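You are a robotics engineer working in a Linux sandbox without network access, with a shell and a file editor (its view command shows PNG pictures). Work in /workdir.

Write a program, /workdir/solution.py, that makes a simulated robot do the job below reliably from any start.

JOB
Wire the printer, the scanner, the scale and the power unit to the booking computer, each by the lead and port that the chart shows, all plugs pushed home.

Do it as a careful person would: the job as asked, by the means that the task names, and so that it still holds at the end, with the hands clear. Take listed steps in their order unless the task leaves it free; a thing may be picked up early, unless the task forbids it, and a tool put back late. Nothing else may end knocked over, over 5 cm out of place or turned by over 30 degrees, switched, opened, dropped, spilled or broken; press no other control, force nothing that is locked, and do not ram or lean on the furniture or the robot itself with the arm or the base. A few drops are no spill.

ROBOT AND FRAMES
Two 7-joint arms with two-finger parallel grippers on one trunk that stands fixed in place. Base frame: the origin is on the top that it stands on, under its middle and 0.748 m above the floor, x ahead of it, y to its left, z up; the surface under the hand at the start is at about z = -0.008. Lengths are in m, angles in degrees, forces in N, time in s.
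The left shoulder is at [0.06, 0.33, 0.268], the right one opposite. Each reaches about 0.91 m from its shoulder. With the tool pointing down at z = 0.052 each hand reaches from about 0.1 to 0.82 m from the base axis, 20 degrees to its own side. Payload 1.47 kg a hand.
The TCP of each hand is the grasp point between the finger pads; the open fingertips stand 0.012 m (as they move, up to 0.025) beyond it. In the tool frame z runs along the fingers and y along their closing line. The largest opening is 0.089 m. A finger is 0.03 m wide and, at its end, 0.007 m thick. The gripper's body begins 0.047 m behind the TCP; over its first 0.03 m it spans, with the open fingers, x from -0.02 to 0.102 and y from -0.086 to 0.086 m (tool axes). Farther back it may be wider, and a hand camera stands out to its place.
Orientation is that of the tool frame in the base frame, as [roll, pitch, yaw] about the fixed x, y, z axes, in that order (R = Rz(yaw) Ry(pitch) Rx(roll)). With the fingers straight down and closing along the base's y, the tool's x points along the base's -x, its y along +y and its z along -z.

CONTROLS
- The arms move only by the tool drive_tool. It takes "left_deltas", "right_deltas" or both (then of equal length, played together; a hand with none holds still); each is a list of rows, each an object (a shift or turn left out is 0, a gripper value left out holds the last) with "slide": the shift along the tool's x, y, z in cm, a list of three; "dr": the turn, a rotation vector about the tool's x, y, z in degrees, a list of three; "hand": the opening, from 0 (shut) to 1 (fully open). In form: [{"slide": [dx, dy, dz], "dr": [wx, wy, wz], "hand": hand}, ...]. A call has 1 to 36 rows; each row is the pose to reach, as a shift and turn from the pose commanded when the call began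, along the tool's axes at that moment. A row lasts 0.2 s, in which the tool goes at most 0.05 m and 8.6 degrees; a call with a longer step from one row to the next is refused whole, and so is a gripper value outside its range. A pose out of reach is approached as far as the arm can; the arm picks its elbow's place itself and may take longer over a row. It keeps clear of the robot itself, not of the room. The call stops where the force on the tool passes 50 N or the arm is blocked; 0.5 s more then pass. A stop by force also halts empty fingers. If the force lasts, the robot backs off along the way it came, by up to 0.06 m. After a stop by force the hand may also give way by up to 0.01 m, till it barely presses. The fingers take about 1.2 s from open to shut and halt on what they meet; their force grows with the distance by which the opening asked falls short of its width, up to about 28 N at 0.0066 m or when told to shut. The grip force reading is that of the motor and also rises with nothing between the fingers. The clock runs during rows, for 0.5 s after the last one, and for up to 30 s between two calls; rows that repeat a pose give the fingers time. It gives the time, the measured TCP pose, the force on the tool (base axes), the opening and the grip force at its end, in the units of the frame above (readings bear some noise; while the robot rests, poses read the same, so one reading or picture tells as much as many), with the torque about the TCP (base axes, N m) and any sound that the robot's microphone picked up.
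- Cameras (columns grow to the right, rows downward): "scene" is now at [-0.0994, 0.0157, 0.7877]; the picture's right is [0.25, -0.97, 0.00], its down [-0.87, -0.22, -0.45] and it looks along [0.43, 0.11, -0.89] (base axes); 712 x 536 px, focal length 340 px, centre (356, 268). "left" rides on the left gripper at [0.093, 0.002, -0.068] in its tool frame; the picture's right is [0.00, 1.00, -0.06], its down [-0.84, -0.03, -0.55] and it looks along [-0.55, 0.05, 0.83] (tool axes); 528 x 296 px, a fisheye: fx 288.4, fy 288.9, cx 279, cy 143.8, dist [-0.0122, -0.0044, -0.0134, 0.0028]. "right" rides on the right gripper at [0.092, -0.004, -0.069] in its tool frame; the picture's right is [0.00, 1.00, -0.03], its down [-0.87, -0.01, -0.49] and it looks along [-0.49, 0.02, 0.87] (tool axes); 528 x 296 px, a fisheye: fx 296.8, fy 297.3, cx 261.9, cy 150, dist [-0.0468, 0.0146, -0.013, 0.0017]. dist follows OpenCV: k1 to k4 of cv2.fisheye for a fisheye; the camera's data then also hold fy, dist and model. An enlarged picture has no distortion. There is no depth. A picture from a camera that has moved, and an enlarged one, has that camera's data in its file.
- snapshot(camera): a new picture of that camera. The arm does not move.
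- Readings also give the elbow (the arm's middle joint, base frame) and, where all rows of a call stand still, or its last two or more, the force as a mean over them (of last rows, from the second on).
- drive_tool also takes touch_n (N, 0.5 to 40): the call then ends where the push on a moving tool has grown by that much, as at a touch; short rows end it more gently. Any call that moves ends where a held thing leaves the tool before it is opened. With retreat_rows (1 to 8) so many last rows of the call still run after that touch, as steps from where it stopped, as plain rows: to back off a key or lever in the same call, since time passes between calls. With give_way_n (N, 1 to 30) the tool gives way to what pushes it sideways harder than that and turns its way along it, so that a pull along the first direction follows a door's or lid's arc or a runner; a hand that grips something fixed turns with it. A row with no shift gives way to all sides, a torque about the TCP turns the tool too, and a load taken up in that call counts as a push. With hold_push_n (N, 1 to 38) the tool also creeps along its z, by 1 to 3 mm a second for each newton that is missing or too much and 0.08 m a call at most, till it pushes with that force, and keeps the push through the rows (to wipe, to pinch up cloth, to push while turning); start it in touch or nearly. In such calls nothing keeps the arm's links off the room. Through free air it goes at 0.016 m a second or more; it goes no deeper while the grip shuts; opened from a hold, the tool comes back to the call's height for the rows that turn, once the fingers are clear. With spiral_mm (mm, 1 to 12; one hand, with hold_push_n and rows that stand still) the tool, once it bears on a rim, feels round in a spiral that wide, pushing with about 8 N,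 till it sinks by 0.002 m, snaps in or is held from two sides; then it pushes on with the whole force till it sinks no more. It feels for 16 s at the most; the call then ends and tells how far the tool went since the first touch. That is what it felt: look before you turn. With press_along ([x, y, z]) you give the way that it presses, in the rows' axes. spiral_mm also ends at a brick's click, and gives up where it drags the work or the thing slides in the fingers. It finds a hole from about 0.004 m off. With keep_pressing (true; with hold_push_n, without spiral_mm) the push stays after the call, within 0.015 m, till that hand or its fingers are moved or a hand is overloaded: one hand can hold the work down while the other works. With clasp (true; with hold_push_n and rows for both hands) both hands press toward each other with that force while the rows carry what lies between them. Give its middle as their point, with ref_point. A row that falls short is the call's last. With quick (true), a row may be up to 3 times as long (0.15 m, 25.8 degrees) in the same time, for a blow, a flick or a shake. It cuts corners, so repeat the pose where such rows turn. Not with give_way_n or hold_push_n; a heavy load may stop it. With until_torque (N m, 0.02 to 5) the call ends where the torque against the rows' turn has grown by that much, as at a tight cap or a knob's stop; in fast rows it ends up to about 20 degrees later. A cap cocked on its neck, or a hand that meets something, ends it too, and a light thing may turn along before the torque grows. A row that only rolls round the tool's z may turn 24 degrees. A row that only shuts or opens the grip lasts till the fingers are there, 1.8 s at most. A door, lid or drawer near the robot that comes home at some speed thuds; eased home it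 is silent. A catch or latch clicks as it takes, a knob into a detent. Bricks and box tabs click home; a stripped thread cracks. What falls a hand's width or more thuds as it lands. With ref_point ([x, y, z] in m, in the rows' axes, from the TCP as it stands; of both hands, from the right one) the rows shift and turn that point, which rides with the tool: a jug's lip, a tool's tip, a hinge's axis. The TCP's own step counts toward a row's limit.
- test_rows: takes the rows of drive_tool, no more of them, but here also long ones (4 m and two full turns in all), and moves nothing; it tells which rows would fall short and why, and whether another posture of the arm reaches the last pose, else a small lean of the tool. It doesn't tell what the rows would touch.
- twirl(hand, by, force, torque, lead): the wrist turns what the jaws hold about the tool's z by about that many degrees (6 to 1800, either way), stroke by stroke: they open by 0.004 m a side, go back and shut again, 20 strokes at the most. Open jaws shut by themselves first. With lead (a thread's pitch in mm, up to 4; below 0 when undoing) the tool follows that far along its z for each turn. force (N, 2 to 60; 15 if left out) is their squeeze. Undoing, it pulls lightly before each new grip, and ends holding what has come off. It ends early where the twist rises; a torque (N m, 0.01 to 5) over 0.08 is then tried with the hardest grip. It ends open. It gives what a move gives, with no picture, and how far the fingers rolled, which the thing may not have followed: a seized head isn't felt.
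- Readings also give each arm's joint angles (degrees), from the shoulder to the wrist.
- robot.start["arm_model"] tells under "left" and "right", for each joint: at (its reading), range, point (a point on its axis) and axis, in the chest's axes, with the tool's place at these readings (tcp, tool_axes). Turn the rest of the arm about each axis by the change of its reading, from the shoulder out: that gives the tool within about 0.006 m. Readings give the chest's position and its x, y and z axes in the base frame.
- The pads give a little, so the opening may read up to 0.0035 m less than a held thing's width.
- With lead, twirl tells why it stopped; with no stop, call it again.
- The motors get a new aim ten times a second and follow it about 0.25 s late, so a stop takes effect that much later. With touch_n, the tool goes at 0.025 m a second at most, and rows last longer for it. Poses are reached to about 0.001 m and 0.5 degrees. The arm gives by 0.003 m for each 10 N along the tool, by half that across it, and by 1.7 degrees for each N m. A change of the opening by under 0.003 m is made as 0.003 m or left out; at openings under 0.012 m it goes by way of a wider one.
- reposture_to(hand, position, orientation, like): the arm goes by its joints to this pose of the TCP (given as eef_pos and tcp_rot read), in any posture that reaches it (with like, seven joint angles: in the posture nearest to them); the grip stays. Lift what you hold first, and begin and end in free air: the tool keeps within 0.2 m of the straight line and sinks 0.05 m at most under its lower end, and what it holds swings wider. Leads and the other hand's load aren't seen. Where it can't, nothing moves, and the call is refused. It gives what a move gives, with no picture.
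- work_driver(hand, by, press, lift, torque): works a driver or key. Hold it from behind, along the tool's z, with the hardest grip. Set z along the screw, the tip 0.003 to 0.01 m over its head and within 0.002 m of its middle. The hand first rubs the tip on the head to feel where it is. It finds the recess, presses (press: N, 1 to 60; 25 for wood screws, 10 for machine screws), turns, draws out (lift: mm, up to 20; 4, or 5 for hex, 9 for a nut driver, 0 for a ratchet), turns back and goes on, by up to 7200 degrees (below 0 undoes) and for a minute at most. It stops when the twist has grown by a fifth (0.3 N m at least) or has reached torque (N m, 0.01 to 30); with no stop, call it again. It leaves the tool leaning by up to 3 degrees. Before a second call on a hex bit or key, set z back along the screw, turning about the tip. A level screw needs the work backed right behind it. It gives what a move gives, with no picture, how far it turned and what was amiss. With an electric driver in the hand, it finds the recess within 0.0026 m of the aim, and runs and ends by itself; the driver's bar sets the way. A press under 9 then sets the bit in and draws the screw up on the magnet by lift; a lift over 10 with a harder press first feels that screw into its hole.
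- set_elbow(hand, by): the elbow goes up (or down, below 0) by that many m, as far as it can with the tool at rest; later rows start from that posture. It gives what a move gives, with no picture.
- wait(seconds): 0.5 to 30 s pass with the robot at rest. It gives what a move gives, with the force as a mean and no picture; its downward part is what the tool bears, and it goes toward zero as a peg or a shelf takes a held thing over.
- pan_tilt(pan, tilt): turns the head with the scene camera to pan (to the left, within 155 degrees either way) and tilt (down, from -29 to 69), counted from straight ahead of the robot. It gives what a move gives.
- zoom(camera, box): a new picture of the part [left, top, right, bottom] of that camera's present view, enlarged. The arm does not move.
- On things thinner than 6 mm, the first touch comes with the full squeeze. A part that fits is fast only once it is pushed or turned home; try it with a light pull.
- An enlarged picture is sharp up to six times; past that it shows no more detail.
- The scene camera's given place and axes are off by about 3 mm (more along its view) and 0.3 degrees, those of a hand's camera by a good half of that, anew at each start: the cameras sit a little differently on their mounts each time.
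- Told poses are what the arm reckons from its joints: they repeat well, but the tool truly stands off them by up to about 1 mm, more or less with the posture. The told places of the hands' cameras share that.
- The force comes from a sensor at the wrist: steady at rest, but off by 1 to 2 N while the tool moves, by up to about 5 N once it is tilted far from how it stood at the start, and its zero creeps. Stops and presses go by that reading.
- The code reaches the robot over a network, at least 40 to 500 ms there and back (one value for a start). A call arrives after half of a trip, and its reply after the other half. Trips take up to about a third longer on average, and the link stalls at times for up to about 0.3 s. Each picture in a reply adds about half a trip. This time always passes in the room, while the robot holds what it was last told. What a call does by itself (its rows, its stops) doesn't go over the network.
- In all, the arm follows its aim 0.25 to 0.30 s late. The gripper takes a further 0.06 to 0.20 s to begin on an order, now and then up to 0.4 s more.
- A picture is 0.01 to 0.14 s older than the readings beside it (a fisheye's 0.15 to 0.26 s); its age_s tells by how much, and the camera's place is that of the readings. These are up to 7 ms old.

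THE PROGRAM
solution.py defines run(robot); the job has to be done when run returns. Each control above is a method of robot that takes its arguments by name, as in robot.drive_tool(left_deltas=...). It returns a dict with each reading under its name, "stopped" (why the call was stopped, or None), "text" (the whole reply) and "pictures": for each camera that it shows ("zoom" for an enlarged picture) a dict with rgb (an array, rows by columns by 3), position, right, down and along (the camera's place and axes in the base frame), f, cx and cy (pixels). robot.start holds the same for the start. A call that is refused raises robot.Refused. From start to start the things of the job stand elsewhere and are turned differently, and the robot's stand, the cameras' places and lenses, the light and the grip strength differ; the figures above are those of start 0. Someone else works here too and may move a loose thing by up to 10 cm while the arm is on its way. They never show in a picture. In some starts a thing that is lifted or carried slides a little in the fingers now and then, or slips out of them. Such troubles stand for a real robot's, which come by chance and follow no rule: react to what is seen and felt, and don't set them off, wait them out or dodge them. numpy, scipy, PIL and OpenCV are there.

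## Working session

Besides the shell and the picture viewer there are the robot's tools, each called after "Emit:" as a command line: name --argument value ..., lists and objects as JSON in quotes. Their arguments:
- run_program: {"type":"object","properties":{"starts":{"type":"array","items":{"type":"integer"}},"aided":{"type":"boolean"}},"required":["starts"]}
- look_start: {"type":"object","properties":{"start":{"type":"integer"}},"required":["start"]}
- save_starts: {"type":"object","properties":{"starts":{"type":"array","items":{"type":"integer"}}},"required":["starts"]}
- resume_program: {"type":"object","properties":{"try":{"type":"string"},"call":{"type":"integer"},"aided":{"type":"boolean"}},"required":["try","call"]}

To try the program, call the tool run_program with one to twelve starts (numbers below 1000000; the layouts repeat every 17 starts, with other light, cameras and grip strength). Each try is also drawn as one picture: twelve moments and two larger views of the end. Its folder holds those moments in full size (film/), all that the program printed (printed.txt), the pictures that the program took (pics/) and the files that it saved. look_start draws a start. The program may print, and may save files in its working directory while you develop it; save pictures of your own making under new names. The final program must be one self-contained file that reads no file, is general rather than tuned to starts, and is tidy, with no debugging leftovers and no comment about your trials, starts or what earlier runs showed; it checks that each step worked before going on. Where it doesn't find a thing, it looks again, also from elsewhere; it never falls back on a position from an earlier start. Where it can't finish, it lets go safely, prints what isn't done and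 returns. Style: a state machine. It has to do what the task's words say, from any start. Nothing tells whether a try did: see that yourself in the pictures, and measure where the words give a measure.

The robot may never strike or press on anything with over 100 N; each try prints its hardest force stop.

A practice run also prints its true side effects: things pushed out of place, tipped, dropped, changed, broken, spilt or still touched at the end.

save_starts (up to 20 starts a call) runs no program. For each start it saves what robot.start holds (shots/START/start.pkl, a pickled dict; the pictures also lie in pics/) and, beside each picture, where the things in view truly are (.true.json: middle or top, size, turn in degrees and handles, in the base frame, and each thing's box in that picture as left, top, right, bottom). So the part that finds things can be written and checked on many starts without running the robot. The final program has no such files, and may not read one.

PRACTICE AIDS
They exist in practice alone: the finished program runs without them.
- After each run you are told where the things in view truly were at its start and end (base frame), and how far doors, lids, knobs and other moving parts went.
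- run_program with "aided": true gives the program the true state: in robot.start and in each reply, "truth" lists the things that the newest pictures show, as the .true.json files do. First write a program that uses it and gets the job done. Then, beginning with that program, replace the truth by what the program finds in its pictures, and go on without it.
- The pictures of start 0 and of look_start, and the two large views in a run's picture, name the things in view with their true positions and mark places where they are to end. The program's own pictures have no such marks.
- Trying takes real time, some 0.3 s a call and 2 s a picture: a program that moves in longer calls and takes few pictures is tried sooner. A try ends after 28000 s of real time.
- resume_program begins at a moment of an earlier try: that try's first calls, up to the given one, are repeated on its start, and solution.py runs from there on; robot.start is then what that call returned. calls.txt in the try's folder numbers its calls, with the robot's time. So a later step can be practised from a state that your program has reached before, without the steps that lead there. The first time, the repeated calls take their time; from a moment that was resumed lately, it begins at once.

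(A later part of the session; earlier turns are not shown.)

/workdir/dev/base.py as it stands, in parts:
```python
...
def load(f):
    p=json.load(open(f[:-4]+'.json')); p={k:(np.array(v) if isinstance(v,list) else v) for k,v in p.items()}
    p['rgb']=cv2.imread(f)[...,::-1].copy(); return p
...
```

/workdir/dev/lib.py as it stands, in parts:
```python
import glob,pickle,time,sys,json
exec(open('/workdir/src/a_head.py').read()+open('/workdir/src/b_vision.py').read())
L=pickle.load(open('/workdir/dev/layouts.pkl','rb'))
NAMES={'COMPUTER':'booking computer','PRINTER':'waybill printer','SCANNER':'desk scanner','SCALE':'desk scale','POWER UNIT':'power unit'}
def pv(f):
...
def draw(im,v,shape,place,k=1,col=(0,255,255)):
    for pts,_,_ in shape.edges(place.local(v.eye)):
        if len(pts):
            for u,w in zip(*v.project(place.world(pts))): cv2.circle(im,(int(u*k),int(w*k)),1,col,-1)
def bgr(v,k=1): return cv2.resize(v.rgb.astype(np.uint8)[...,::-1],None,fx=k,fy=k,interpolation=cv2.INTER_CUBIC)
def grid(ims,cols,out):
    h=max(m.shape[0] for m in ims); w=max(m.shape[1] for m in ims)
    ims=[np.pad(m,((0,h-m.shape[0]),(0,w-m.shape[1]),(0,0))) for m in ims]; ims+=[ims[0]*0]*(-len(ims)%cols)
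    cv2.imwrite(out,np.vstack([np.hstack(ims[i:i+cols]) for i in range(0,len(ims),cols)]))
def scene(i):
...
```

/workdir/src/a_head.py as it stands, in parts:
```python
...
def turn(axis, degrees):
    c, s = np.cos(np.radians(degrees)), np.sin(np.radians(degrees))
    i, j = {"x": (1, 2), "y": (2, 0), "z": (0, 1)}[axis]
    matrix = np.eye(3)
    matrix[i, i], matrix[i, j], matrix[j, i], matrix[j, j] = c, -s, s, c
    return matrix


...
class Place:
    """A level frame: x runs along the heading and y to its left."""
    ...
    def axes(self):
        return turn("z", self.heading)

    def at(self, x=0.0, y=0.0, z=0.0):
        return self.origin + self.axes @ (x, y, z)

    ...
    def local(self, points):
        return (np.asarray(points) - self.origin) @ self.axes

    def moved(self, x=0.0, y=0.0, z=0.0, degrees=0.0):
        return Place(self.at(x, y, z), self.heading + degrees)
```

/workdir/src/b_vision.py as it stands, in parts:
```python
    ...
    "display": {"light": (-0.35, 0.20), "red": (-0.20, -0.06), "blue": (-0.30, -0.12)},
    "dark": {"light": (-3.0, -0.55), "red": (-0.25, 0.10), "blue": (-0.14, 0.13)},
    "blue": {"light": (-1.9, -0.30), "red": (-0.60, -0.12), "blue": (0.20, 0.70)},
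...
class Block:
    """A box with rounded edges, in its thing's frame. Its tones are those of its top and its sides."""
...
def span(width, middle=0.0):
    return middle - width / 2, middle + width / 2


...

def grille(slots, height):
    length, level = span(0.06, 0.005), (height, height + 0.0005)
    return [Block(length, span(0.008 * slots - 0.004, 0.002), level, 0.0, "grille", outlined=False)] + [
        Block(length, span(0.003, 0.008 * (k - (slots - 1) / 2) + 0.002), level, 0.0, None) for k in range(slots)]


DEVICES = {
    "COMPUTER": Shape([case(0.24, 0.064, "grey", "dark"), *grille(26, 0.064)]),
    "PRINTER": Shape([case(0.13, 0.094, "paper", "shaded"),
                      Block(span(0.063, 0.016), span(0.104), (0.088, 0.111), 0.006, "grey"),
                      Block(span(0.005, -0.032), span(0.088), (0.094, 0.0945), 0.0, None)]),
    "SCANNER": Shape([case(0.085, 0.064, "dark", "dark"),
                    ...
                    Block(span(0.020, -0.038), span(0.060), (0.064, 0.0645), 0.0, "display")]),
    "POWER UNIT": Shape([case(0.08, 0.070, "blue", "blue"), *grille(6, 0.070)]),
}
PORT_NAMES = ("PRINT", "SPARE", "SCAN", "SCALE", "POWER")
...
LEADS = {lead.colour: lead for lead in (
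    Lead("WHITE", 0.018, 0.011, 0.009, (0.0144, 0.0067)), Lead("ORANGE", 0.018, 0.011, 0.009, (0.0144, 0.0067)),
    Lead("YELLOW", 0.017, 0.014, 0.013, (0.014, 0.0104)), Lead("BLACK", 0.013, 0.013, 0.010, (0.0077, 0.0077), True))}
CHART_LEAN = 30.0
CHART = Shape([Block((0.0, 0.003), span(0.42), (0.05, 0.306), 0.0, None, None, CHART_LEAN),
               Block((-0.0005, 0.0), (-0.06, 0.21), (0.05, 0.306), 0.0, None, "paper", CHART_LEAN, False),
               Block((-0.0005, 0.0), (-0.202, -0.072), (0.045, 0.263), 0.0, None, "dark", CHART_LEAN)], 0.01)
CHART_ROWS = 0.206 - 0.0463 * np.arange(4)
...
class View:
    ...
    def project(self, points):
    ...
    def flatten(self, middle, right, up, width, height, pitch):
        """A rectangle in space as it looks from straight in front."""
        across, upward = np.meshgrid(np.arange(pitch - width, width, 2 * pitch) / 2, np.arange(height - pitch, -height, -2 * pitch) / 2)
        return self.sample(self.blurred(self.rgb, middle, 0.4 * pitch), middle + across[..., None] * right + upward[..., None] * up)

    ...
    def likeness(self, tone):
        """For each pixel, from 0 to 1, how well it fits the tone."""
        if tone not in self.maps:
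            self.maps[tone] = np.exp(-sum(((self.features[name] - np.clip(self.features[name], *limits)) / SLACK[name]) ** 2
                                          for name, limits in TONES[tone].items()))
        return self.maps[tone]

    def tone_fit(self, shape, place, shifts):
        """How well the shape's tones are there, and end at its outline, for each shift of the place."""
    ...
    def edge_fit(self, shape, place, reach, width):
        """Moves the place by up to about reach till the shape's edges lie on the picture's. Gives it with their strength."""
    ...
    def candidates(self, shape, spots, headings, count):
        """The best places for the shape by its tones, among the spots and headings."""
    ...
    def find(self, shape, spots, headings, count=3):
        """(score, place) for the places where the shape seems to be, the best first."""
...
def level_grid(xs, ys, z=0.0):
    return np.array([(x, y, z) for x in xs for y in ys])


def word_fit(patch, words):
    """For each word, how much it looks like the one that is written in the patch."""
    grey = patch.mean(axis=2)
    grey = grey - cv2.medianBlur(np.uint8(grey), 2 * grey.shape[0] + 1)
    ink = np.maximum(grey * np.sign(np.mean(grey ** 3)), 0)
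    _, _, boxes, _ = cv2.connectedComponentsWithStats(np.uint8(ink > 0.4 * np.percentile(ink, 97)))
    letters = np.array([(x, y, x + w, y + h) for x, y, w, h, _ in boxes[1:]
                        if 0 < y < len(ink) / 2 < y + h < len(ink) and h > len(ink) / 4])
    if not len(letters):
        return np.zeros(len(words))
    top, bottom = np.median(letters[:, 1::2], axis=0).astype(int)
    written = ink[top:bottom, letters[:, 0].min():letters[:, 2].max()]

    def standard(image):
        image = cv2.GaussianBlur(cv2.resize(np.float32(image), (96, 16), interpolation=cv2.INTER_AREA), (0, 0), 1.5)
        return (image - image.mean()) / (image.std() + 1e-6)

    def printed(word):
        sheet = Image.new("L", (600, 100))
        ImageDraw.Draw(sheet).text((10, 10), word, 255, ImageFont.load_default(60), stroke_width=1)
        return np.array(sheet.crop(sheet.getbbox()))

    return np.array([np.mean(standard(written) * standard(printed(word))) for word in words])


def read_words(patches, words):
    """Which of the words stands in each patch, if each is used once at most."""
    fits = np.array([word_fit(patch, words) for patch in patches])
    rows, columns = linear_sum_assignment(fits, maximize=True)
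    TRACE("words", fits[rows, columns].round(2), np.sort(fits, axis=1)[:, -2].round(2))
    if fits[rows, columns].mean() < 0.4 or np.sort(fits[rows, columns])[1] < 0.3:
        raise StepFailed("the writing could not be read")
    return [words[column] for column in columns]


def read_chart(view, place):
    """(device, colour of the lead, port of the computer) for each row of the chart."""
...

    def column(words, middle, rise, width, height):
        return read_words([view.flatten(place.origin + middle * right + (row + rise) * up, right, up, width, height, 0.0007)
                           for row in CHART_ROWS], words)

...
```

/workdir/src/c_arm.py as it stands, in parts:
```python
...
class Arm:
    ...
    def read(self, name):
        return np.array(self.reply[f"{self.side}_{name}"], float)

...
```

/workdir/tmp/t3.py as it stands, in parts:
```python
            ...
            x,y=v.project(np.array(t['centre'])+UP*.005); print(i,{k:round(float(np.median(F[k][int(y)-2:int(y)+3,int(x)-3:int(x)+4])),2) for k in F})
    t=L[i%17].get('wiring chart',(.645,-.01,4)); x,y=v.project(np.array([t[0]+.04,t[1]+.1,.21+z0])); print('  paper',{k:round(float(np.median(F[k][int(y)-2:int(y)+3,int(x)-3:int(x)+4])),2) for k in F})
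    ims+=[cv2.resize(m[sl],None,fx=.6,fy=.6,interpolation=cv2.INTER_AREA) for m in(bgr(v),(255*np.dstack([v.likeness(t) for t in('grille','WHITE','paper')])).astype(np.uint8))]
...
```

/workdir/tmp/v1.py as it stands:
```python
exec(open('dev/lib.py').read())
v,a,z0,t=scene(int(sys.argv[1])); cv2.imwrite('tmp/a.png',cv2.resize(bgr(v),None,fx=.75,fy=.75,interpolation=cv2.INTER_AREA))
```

View /workdir/tmp/a.png

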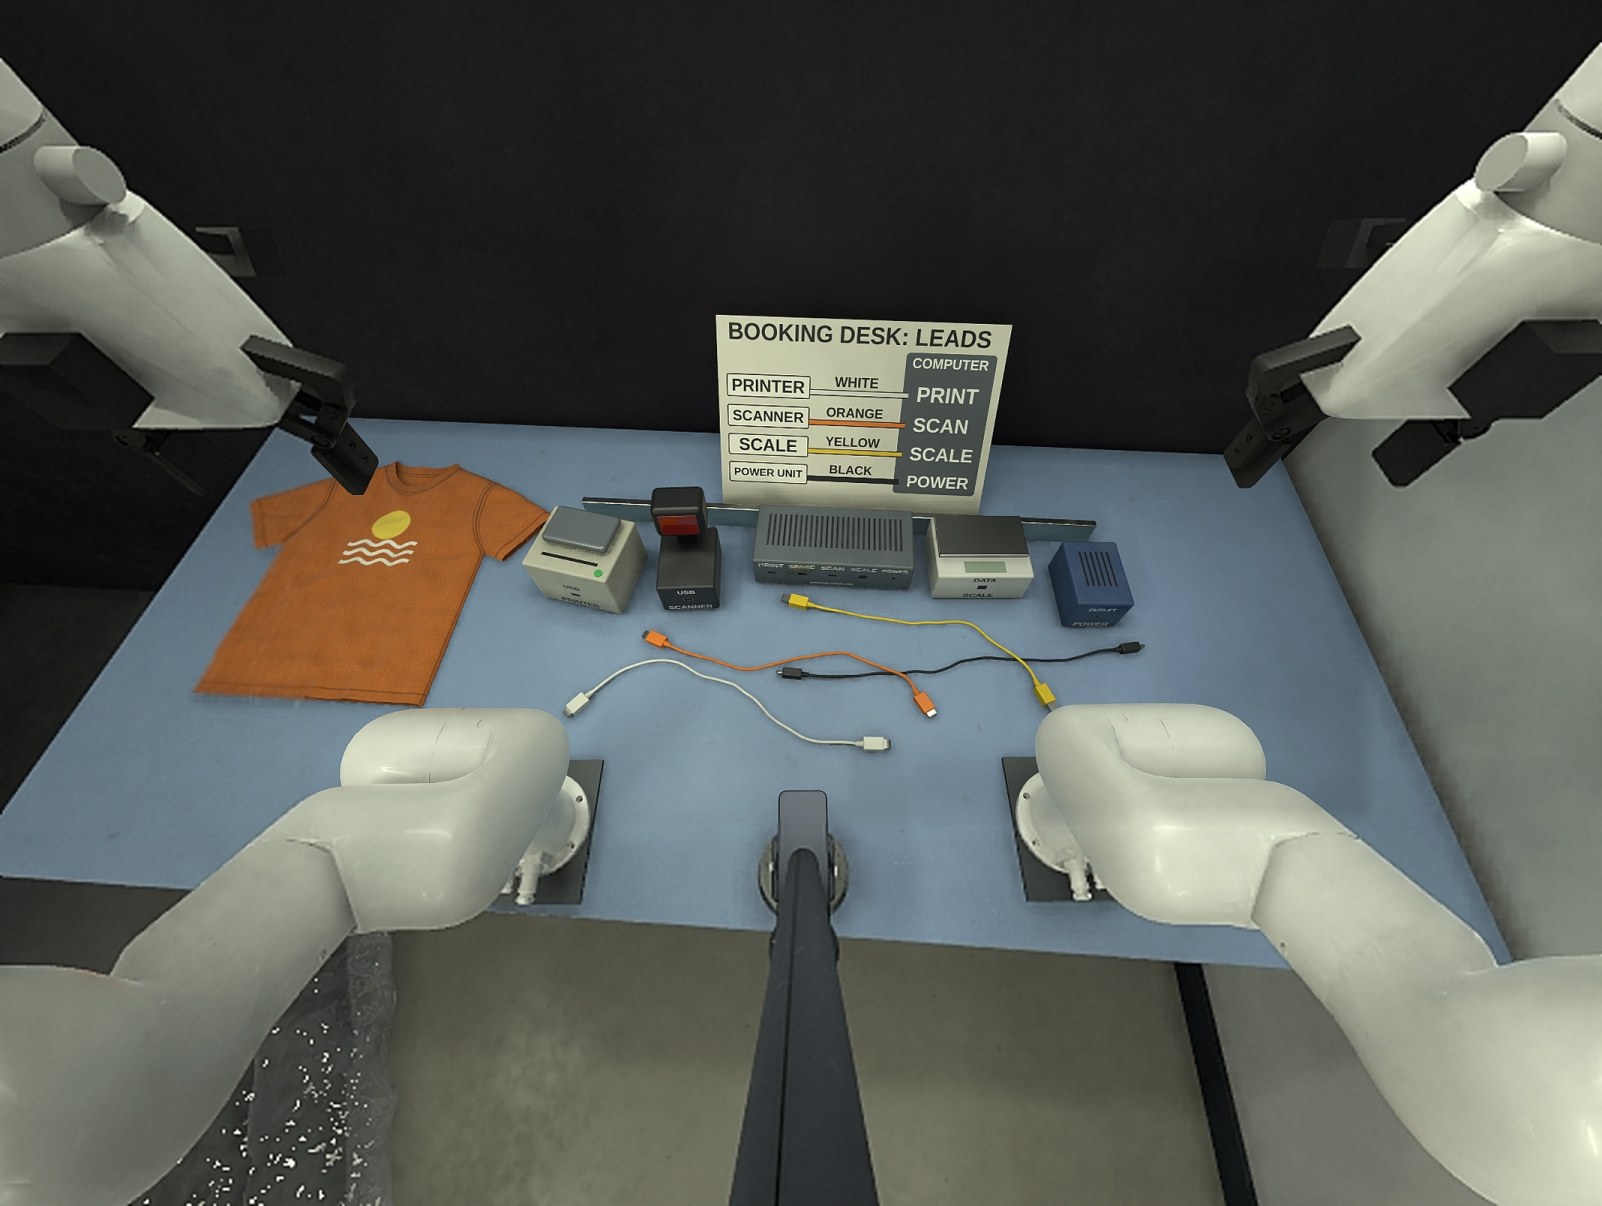

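View /workdir/tmp/m0.png

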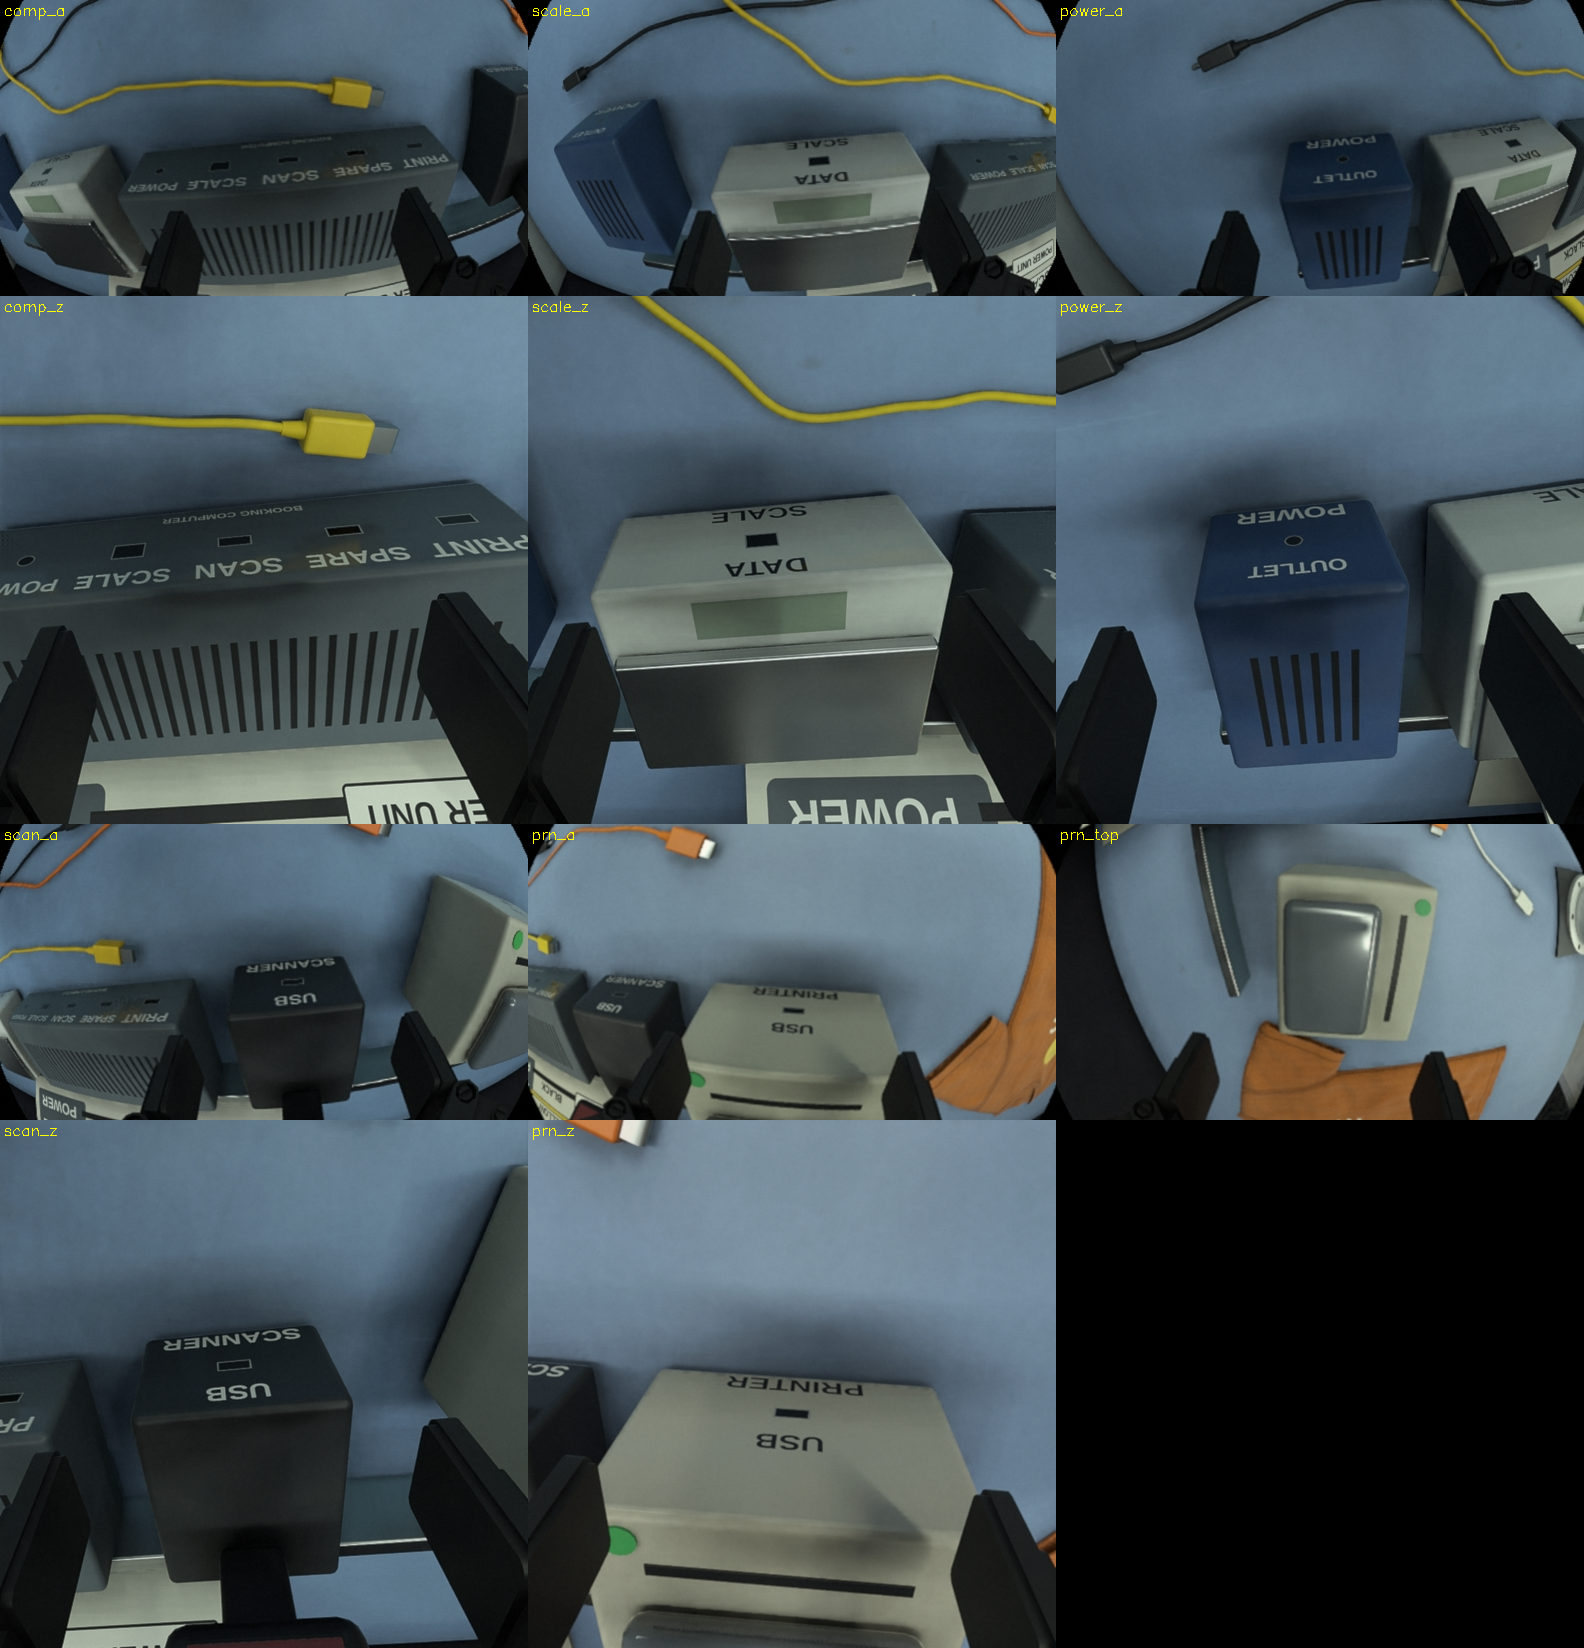

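```bash
cd /workdir; python - <<'E'
s=open('src/b_vision.py').read()
s=s.replace('''    length, level = span(0.06, 0.005), (height, height + 0.0005)
    return [Block(length, span(0.008 * slots - 0.004, 0.002), level, 0.0, "grille", outlined=False)] + [
        Block(length, span(0.003, 0.008 * (k - (slots - 1) / 2) + 0.002), level, 0.0, None) for k in range(slots)]''','''    length, level = span(0.06, 0.006), (height, height + 0.0005)
    return [Block(length, span(0.008 * slots - 0.004), level, 0.0, "grille", outlined=False)] + [
        Block(length, span(0.003, 0.008 * (k - (slots - 1) / 2)), level, 0.0, None) for k in range(slots)]''')
s=s.replace('''    "dark": {''','''    "slate": {"light": (-3.0, -0.15), "red": (-0.30, 0.05), "blue": (-0.10, 0.20)},
    "dark": {''')
s=s.replace('0.0, None, "dark", CHART_LEAN)','0.0, None, "slate", CHART_LEAN)')
open('src/b_vision.py','w').write(s)
E
cat > tmp/t6.py <<'E'
exec(open('dev/lib.py').read())
ims=[]; P={}
for i in range(17,34):
    v,a,z0,truth=scene(i)
    spots=level_grid(np.arange(.36,.68,.01),a[1]+np.arange(-.45,.4,.01),z0)
    f=v.find(CHART,spots,np.arange(-18,19,6)); print(i,[round(x,2) for x,_ in f], f[0][1].origin.round(3), round(f[0][1].heading,1), L[i%17].get('wiring chart'))
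    place=f[0][1]; P[i]=place
    right, up = -place.axes[:, 1], (place.axes @ turn("y", CHART_LEAN))[:, 2]
    ims.append(v.flatten(place.origin+.17*up,right,up,.46,.30,.0014).astype(np.uint8)[...,::-1])
grid(ims,5,'tmp/a.png'); pickle.dump({i:(p.origin,p.heading) for i,p in P.items()},open('tmp/charts.pkl','wb'))
E
python tmp/t6.py
```

```text
17 [np.float64(0.49), np.float64(0.48), np.float64(0.46)] [ 0.561 -0.002 -0.008] 2.1 (0.637, 0.001, 3.0)
18 [np.float64(0.36), np.float64(0.36), np.float64(0.22)] [ 0.56  -0.134 -0.003] 2.7 None
19 [np.float64(0.37), np.float64(0.37), np.float64(0.27)] [ 0.554 -0.093 -0.001] 4.0 (0.646, -0.089, 4.0)
20 [np.float64(0.36), np.float64(0.28), np.float64(0.18)] [ 0.54   0.064 -0.01 ] 0.2 (0.635, 0.06, 0.0)
21 [np.float64(0.5), np.float64(0.5), np.float64(0.23)] [ 0.567 -0.112  0.   ] -1.4 (0.64, -0.117, -1.0)
22 [np.float64(0.48), np.float64(0.47), np.float64(0.47)] [ 0.546 -0.082 -0.006] -3.8 None
23 [np.float64(0.49), np.float64(0.47), np.float64(0.46)] [ 0.57   0.073 -0.004] 4.3 (0.647, 0.079, 5.0)
24 [np.float64(0.35), np.float64(0.29), np.float64(0.24)] [ 0.515 -0.501 -0.001] 1.3 None
25 [np.float64(0.38), np.float64(0.26), np.float64(0.22)] [ 0.579 -0.074 -0.002] 6.2 (0.644, -0.063, 6.0)
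26 [np.float64(0.63), np.float64(0.63), np.float64(0.63)] [ 0.55  -0.068  0.   ] -6.3 (0.631, -0.082, -6.0)
27 [np.float64(0.51), np.float64(0.51), np.float64(0.51)] [ 0.544 -0.113 -0.006] -2.4 None
28 [np.float64(0.59), np.float64(0.55), np.float64(0.21)] [ 0.562 -0.021 -0.008] -0.9 (0.629, -0.024, -1.0)
29 [np.float64(0.4), np.float64(0.39), np.float64(0.37)] [ 0.584 -0.297 -0.004] 3.8 (0.663, -0.288, 4.0)
30 [np.float64(0.36), np.float64(0.35), np.float64(0.29)] [ 0.554 -0.008 -0.007] 3.8 None
31 [np.float64(0.62), np.float64(0.61), np.float64(0.41)] [ 0.546 -0.059 -0.006] 2.8 (0.632, -0.059, 2.0)
32 [np.float64(0.6), np.float64(0.6), np.float64(0.29)] [ 0.559  0.042 -0.004] 1.3 (0.639, 0.038, 1.0)
33 [np.float64(0.33), np.float64(0.32), np.float64(0.22)] [ 0.528 -0.472  0.   ] -0.4 None
```

View /workdir/tmp/a.png

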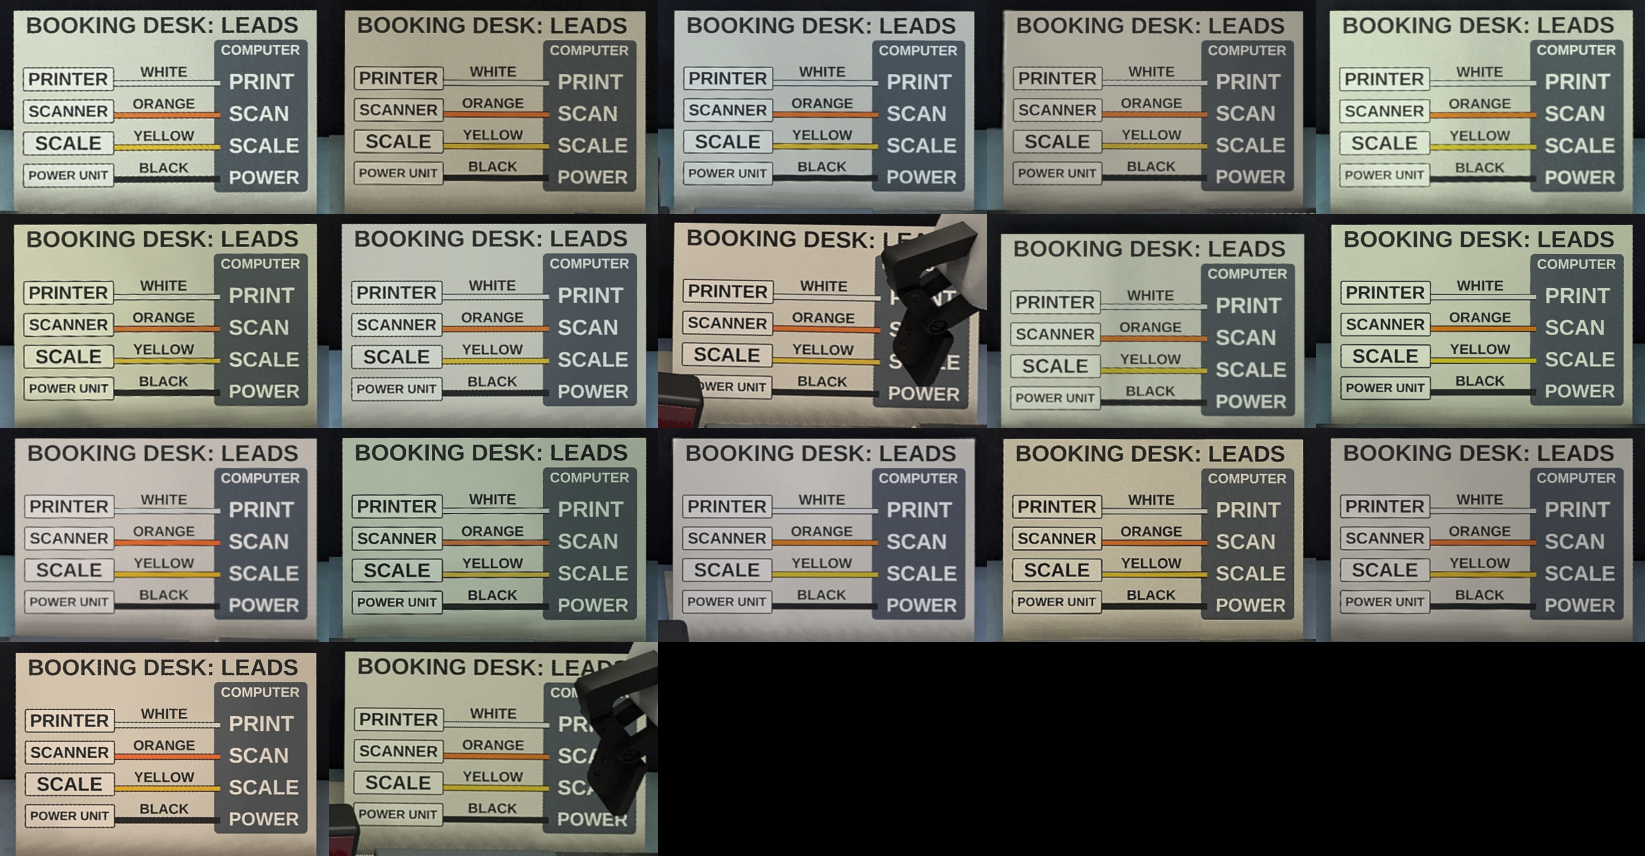

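```bash
cd /workdir; python - <<'E'
s=open('src/b_vision.py').read()
i=s.index('def word_fit'); j=s.index('def read_words')
s=s[:i]+'''def word_fit(patch, word, heights):
    """How much some part of the patch looks like the word, in letters that are so many pixels high."""
    sheet = Image.new("L", (600, 100))
    ImageDraw.Draw(sheet).text((20, 20), word, 255, ImageFont.load_default(60), stroke_width=1)
    left, top, right, bottom = sheet.getbbox()
    printed = np.float32(sheet.crop((left - 8, top - 6, right + 8, bottom + 6)))
    grey = cv2.GaussianBlur(patch.mean(axis=2), (0, 0), 1.0)
    fits = [0.0]
    for height, stretch in itertools.product(heights, np.arange(0.92, 1.15, 0.03)):
        scale = height / (bottom - top)
        model = cv2.GaussianBlur(cv2.resize(printed, None, fx=scale * stretch, fy=scale, interpolation=cv2.INTER_AREA), (0, 0), 1.0)
        if np.less_equal(model.shape, grey.shape).all():
            fits.append(np.abs(cv2.matchTemplate(np.diff(grey), np.diff(model), cv2.TM_CCOEFF_NORMED)).max())
    return max(fits)


'''+s[j:]
s=s.replace('''def read_words(patches, words):''','''def read_words(patches, words, heights):''').replace('''np.array([word_fit(patch, words) for patch in patches])''','''np.array([[word_fit(patch, word, heights) for word in words] for patch in patches])''')
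i=s.index('    def column(words')
s=s[:i]+'''    def column(words, middle, rise, heights):
        patches = [view.flatten(place.origin + middle * right + (row + rise) * up, right, up, 0.15, 0.055, 0.001) for row in CHART_ROWS]
        return read_words(patches, words, heights)

    return list(zip(column(list(DEVICES)[1:], -0.133, 0.002, range(11, 20)), column(list(LEADS), 0.0, 0.012, range(12, 17)),
                    column(PORT_NAMES, 0.137, -0.002, range(16, 22))))
'''
open('src/b_vision.py','w').write(s)
E
cat > tmp/t7.py <<'E'
exec(open('dev/lib.py').read())
P=pickle.load(open('tmp/charts.pkl','rb'))
for i in range(17,34):
    v,a,z0,truth=scene(i); t0=time.time()
    try: r=''.join(w[0][:4:3]+w[1][0]+w[2][:4:3] for w in read_chart(v,Place(*P[i])))
    except StepFailed: r='FAIL'
    print(i,r,round(time.time()-t0,1))
E
python tmp/t7.py | sed 's/words//g; s/0\././g'
```

```text
 [.83 .85 .73 .75] [.51 .56 .39 .53]  [.94 .81 .81 .83] [.44 .48 .56 .54]  [.8  .88 .87 .82] [.52 .6  .61 .5 ] 17 PNWPNSNOSNSLYSLPEBPE .9
 [.83 .88 .83 .78] [.51 .54 .4  .53]  [.93 .83 .83 .85] [.45 .47 .57 .53]  [.78 .94 .93 .82] [.52 .63 .64 .48] 18 PNWPNSNOSNSLYSLPEBPE .8
 [.79 .83 .81 .8 ] [.53 .57 .41 .51]  [.95 .8  .83 .84] [.46 .48 .54 .55]  [.81 .94 .92 .82] [.52 .63 .64 .46] 19 PNWPNSNOSNSLYSLPEBPE .8
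 [.81 .86 .86 .81] [.53 .53 .4  .54]  [.95 .84 .85 .88] [.45 .48 .58 .54]  [.81 .94 .92 .81] [.51 .63 .65 .48] 20 PNWPNSNOSNSLYSLPEBPE .9
 [.83 .83 .73 .74] [.51 .57 .4  .5 ]  [.94 .82 .81 .83] [.44 .48 .56 .54]  [.8  .89 .89 .82] [.52 .61 .61 .49] 21 PNWPNSNOSNSLYSLPEBPE .8
 [.85 .84 .73 .75] [.52 .53 .41 .54]  [.95 .78 .84 .86] [.46 .48 .57 .53]  [.79 .87 .88 .83] [.53 .61 .62 .5 ] 22 PNWPNSNOSNSLYSLPEBPE .9
 [.83 .84 .72 .75] [.52 .55 .39 .54]  [.95 .83 .84 .85] [.47 .49 .56 .56]  [.79 .86 .88 .82] [.52 .6  .62 .5 ] 23 PNWPNSNOSNSLYSLPEBPE .8
 [.82 .84 .74 .63] [.52 .55 .39 .54]  [.94 .84 .84 .88] [.44 .47 .55 .53]  [.49 .31 .39 .82] [.4  .33 .39 .5 ] 24 PNWSLSNOSRSLYSNPEBPE .8
 [.84 .87 .77 .8 ] [.53 .52 .39 .54]  [.96 .8  .85 .88] [.46 .49 .55 .54]  [.79 .87 .87 .82] [.52 .6  .61 .48] 25 PNWPNSNOSNSLYSLPEBPE .8
 [.8  .86 .8  .78] [.53 .57 .39 .53]  [.95 .82 .83 .85] [.45 .47 .56 .55]  [.8  .9  .9  .81] [.53 .61 .62 .51] 26 PNWPNSNOSNSLYSLPEBPE .9
 [.84 .87 .77 .78] [.52 .56 .4  .53]  [.92 .81 .82 .85] [.45 .5  .57 .52]  [.79 .91 .92 .82] [.52 .62 .64 .49] 27 PNWPNSNOSNSLYSLPEBPE .8
 [.78 .84 .75 .78] [.52 .58 .38 .51]  [.96 .8  .85 .88] [.48 .48 .55 .55]  [.8  .86 .89 .83] [.52 .6  .63 .5 ] 28 PNWPNSNOSNSLYSLPEBPE .9
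 [.84 .87 .79 .8 ] [.52 .55 .4  .51]  [.94 .83 .85 .85] [.44 .47 .56 .55]  [.77 .93 .92 .83] [.51 .62 .64 .47] 29 PNWPNSNOSNSLYSLPEBPE .8
 [.79 .84 .78 .79] [.52 .57 .41 .51]  [.96 .84 .84 .87] [.47 .48 .56 .55]  [.79 .94 .92 .81] [.52 .63 .64 .5 ] 30 PNWPNSNOSNSLYSLPEBPE .9
 [.84 .88 .79 .8 ] [.52 .54 .39 .53]  [.96 .83 .81 .86] [.46 .46 .58 .54]  [.79 .91 .91 .81] [.52 .62 .63 .5 ] 31 PNWPNSNOSNSLYSLPEBPE .8
 [.83 .88 .83 .81] [.51 .53 .4  .52]  [.94 .83 .83 .85] [.46 .48 .55 .54]  [.79 .93 .92 .82] [.51 .63 .64 .5 ] 32 PNWPNSNOSNSLYSLPEBPE .9
 [.83 .88 .79 .8 ] [.52 .55 .4  .51]  [.95 .81 .83 .87] [.46 .48 .55 .55]  [.52 .6  .56 .82] [.37 .58 .56 .47] 33 PNWPNSNOSLSLYSNPEBPE .8
```

```bash
cd /workdir; python - <<'E'
s=open('src/b_vision.py').read()
s=s.replace('''    if fits[rows, columns].mean() < 0.4 or np.sort(fits[rows, columns])[1] < 0.3:
''','''    if np.sum(fits[rows, columns] >= np.maximum(fits.max(axis=1), 0.62)) < min(len(patches), len(words) - 1):
''')
open('src/b_vision.py','w').write(s)
E
cat > tmp/t2.py <<'E'
exec(open('dev/lib.py').read())
for i in range(17,34):
    t0=time.time(); v,a,z0,truth=scene(i)
    spots=level_grid(np.arange(.26,.68,.01),a[1]+np.arange(-.75,.7,.01),z0); s=''
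    for n,sh in list(DEVICES.items()):
        f=v.find(sh,spots,np.arange(-84,85,12))
        if not f: s+=f' {n[:5]} none'; continue
        sc,p=f[0]; t=L[i%17].get(NAMES.get(n,'wiring chart'))
        o=[x for x,q in f if np.linalg.norm(q.origin-p.origin)>.005]
        s+=f'|{n[:4]} {sc:.2f}/{max(o+[0]):.2f}'+(' %d,%d,%.0f'%((p.origin[0]-t[0])*1e3,(p.origin[1]-t[1])*1e3,p.heading-t[2]) if t else '')
    print(i,s.replace('0.','.'),round(time.time()-t0))
E
python tmp/t2.py
```

```text
17 |COMP .38/.23 4,2,0|PRIN .58/.28 7,3,-1|SCAN .38/.15 3,1,-1|SCAL .37/.13 4,-1,-0|POWE .57/.26 6
18 |COMP .39/.39 -4,1,0|PRIN .52/.20 -4,-2,-0|SCAN .35/.15 -6,-3,0|SCAL .41/.24 -1,-1,1|POWE .62/.35 6
19 |COMP .36/.23 -9,-4,-0|PRIN .64/.19 -7,0,-1|SCAN .35/.18 -10,0,-0|SCAL .40/.13 -7,0,0|POWE .57/.25 -10,0,-0 6
20 |COMP .41/.29|PRIN .50/.25 -12,0,0|SCAN .37/.00 -15,0,1|SCAL .39/.17 -8,0,0|POWE .52/.23 7
21 |COMP .42/.08 4,0,1|PRIN .59/.25 6,2,0|SCAN .30/.19 3,1,-1|SCAL .43/.17 7,0,0|POWE .51/.24 7
22 |COMP .38/.29 1,3,0|PRIN .57/.18 0,-3,1|SCAN .36/.18 -1,-4,0|SCAL .45/.13 2,-5,-1|POWE .27/.14 0,-6,-0 6
23 |COMP .33/.16 0,10,-0|PRIN .45/.23 4,2,1|SCAN .36/.16 0,0,1|SCAL .43/.12 2,-1,0|POWE .48/.00 7
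24 |COMP .36/.31|PRIN .57/.30 2,-3,-1|SCAN .31/.16 0,-3,-1|SCAL .40/.00 1,-4,-1|POWE .33/.17 0,-1,-0 6
25 |COMP .28/.23 -1,-32,0|PRIN .44/.17 0,-10,0|SCAN .41/.14 -3,-8,-0|SCAL .36/.20 2,0,1|POWE .54/.15 0,0,0 6
26 |COMP .47/.45 2,21,0|PRIN .59/.31 1,2,-0|SCAN .37/.16 -2,2,0|SCAL .38/.11 0,2,-0|POWE .55/.25 6
27 |COMP .45/.34 -1,-2,0|PRIN .57/.23 0,3,-0|SCAN .43/.12 -2,4,0|SCAL .45/.10 1,2,-0|POWE .53/.17 6
28 |COMP .41/.31 10,-4,0|PRIN .61/.28 12,2,-0|SCAN .39/.17 10,1,-1|SCAL .42/.10 13,0,-1|POWE .38/.18 7
29 |COMP .33/.26 3,-4,0|PRIN .58/.32 4,-4,0|SCAN .30/.13 1,-4,0|SCAL .45/.20|POWE .42/.25 6
30 |COMP .41/.37 -8,7,-0|PRIN .51/.29 -4,4,-1|SCAN .30/.21 -8,4,-0|SCAL .40/.14 -8,5,-0|POWE .48/.18 6
31 |COMP .38/.32 -5,0,0|PRIN .63/.26 -6,1,0|SCAN .36/.21 -7,1,0|SCAL .40/.13 -1,0,-0|POWE .57/.25 -1,0,0 6
32 |COMP .37/.37 1,-14,-0|PRIN .42/.28 3,2,-0|SCAN .32/.17 0,3,0|SCAL .42/.17 3,3,-1|POWE .57/.24 7
33 |COMP .37/.32 0,-8,-0|PRIN .52/.19 3,-5,-0|SCAN .30/.21 0,-5,-2|SCAL .38/.20 0,-2,-0|POWE .45/.28 -2,0,0 6
```

```bash
cd /workdir; python - <<'E'
s=open('src/b_vision.py').read()
i=s.index('def grille'); j=s.index('DEVICES = {')
s=s[:i]+'''def grille(width, height):
    return Block(span(0.06, 0.006), span(width), (height, height + 0.0005), 0.0, "grille")


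'''+s[j:]
s=s.replace('*grille(26, 0.064)','grille(0.203, 0.064)').replace('*grille(6, 0.070)','grille(0.043, 0.070)')
open('src/b_vision.py','w').write(s)
E
sed -i 's/for n,sh in list(DEVICES.items()):/for n,sh in list(DEVICES.items())[::4]:/' tmp/t2.py; python tmp/t2.py
```

```text
17 |COMP .37/.34 4,2,0|POWE .52/.27 3
18 |COMP .37/.30 -4,-5,0|POWE .55/.00 3
19 |COMP .34/.29 -9,2,-0|POWE .53/.18 -8,0,1 3
20 |COMP .30/.29|POWE .47/.20 3
21 |COMP .38/.32 5,3,0|POWE .48/.26 3
22 |COMP .38/.31 0,-1,0|POWE .29/.18 0,-6,1 3
23 |COMP .34/.33 2,-29,0|POWE .45/.15 3
24 |COMP .35/.28|POWE .34/.24 0,-2,-1 3
25 |COMP .29/.29 -2,0,-0|POWE .51/.20 0,0,1 3
26 |COMP .39/.38 2,21,0|POWE .51/.27 3
27 |COMP .40/.33 0,5,0|POWE .48/.21 3
28 |COMP .35/.25 11,2,0|POWE .35/.16 3
29 |COMP .34/.24 1,-1,-1|POWE .49/.00 3
30 |COMP .37/.34 -8,6,-0|POWE .48/.22 3
31 |COMP .36/.30 -5,3,1|POWE .52/.27 -1,0,1 3
32 |COMP .41/.39 1,5,0|POWE .48/.20 3
33 |COMP .35/.29 0,-1,-0|POWE .52/.31 -1,-2,0 3
```

```bash
cd /workdir; cat > tmp/t8.py <<'E'
exec(open('dev/lib.py').read())
ims=[]
for i in (23,25,26,32):
    v,a,z0,truth=scene(i); t=L[i%17]['booking computer']; p=Place(np.array([t[0],t[1],z0]),t[2]); sh=DEVICES['COMPUTER']
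    ys=np.arange(-.04,.041,.005)
    print(i,(v.tone_fit(sh,p,level_grid([0],ys))*100).round().astype(int))
    print('  ',[int(100*v.edge_fit(sh,p.moved(y=y),.002,.002)[1]) for y in ys])
    spots=level_grid(np.arange(.26,.68,.01),a[1]+np.arange(-.75,.7,.01),z0)
    print('  ',[(p.local(c.origin)[:2]*1000).round().tolist()+[round(c.heading-p.heading)] for c in v.candidates(sh,spots,np.arange(-84,85,12),3)])
    im=bgr(v); u,w=map(int,v.project(p.at(z=.04))); 
    for m in ('grey','grille','dark'): ims.append(cv2.resize(np.dstack([np.uint8(255*v.likeness(m))]*3)[w-90:w+90,u-170:u+170],None,fx=1.1,fy=1.1))
    draw(im,v,sh,p); ims.append(cv2.resize(im[w-90:w+90,u-170:u+170],None,fx=1.1,fy=1.1))
grid(ims,4,'tmp/a.png')
E
python tmp/t8.py
```

```text
23 [49 55 66 58 62 65 61 75 74 70 65 60 68 69 65 56 49]
   [45, 45, 50, 47, 47, 44, 44, 48, 52, 52, 45, 47, 47, 47, 47, 46, 45]
   [[59.0, -74.0, -88], [5.0, 20.0, -4], [2.0, -30.0, -4]]
25 [49 59 58 63 61 60 62 67 66 63 61 59 59 65 50 50 56]
   [44, 46, 46, 48, 47, 43, 46, 44, 46, 42, 42, 42, 42, 42, 44, 44, 42]
   [[-0.0, -4.0, -3], [-2.0, -34.0, -3], [-4.0, -74.0, -3]]
26 [41 46 54 71 64 70 67 73 74 76 75 68 69 69 68 54 46]
   [46, 49, 52, 52, 48, 48, 47, 51, 50, 53, 53, 48, 49, 48, 47, 48, 48]
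   [[3.0, 23.0, -1], [2.0, -28.0, -1], [3.0, 74.0, -1]]
32 [54 56 61 67 63 65 69 71 77 77 75 66 66 66 72 57 51]
   [46, 48, 47, 47, 53, 53, 49, 50, 50, 53, 53, 48, 51, 51, 49, 50, 48]
   [[4.0, 19.0, -1], [4.0, -11.0, -1], [5.0, 79.0, -1]]
```

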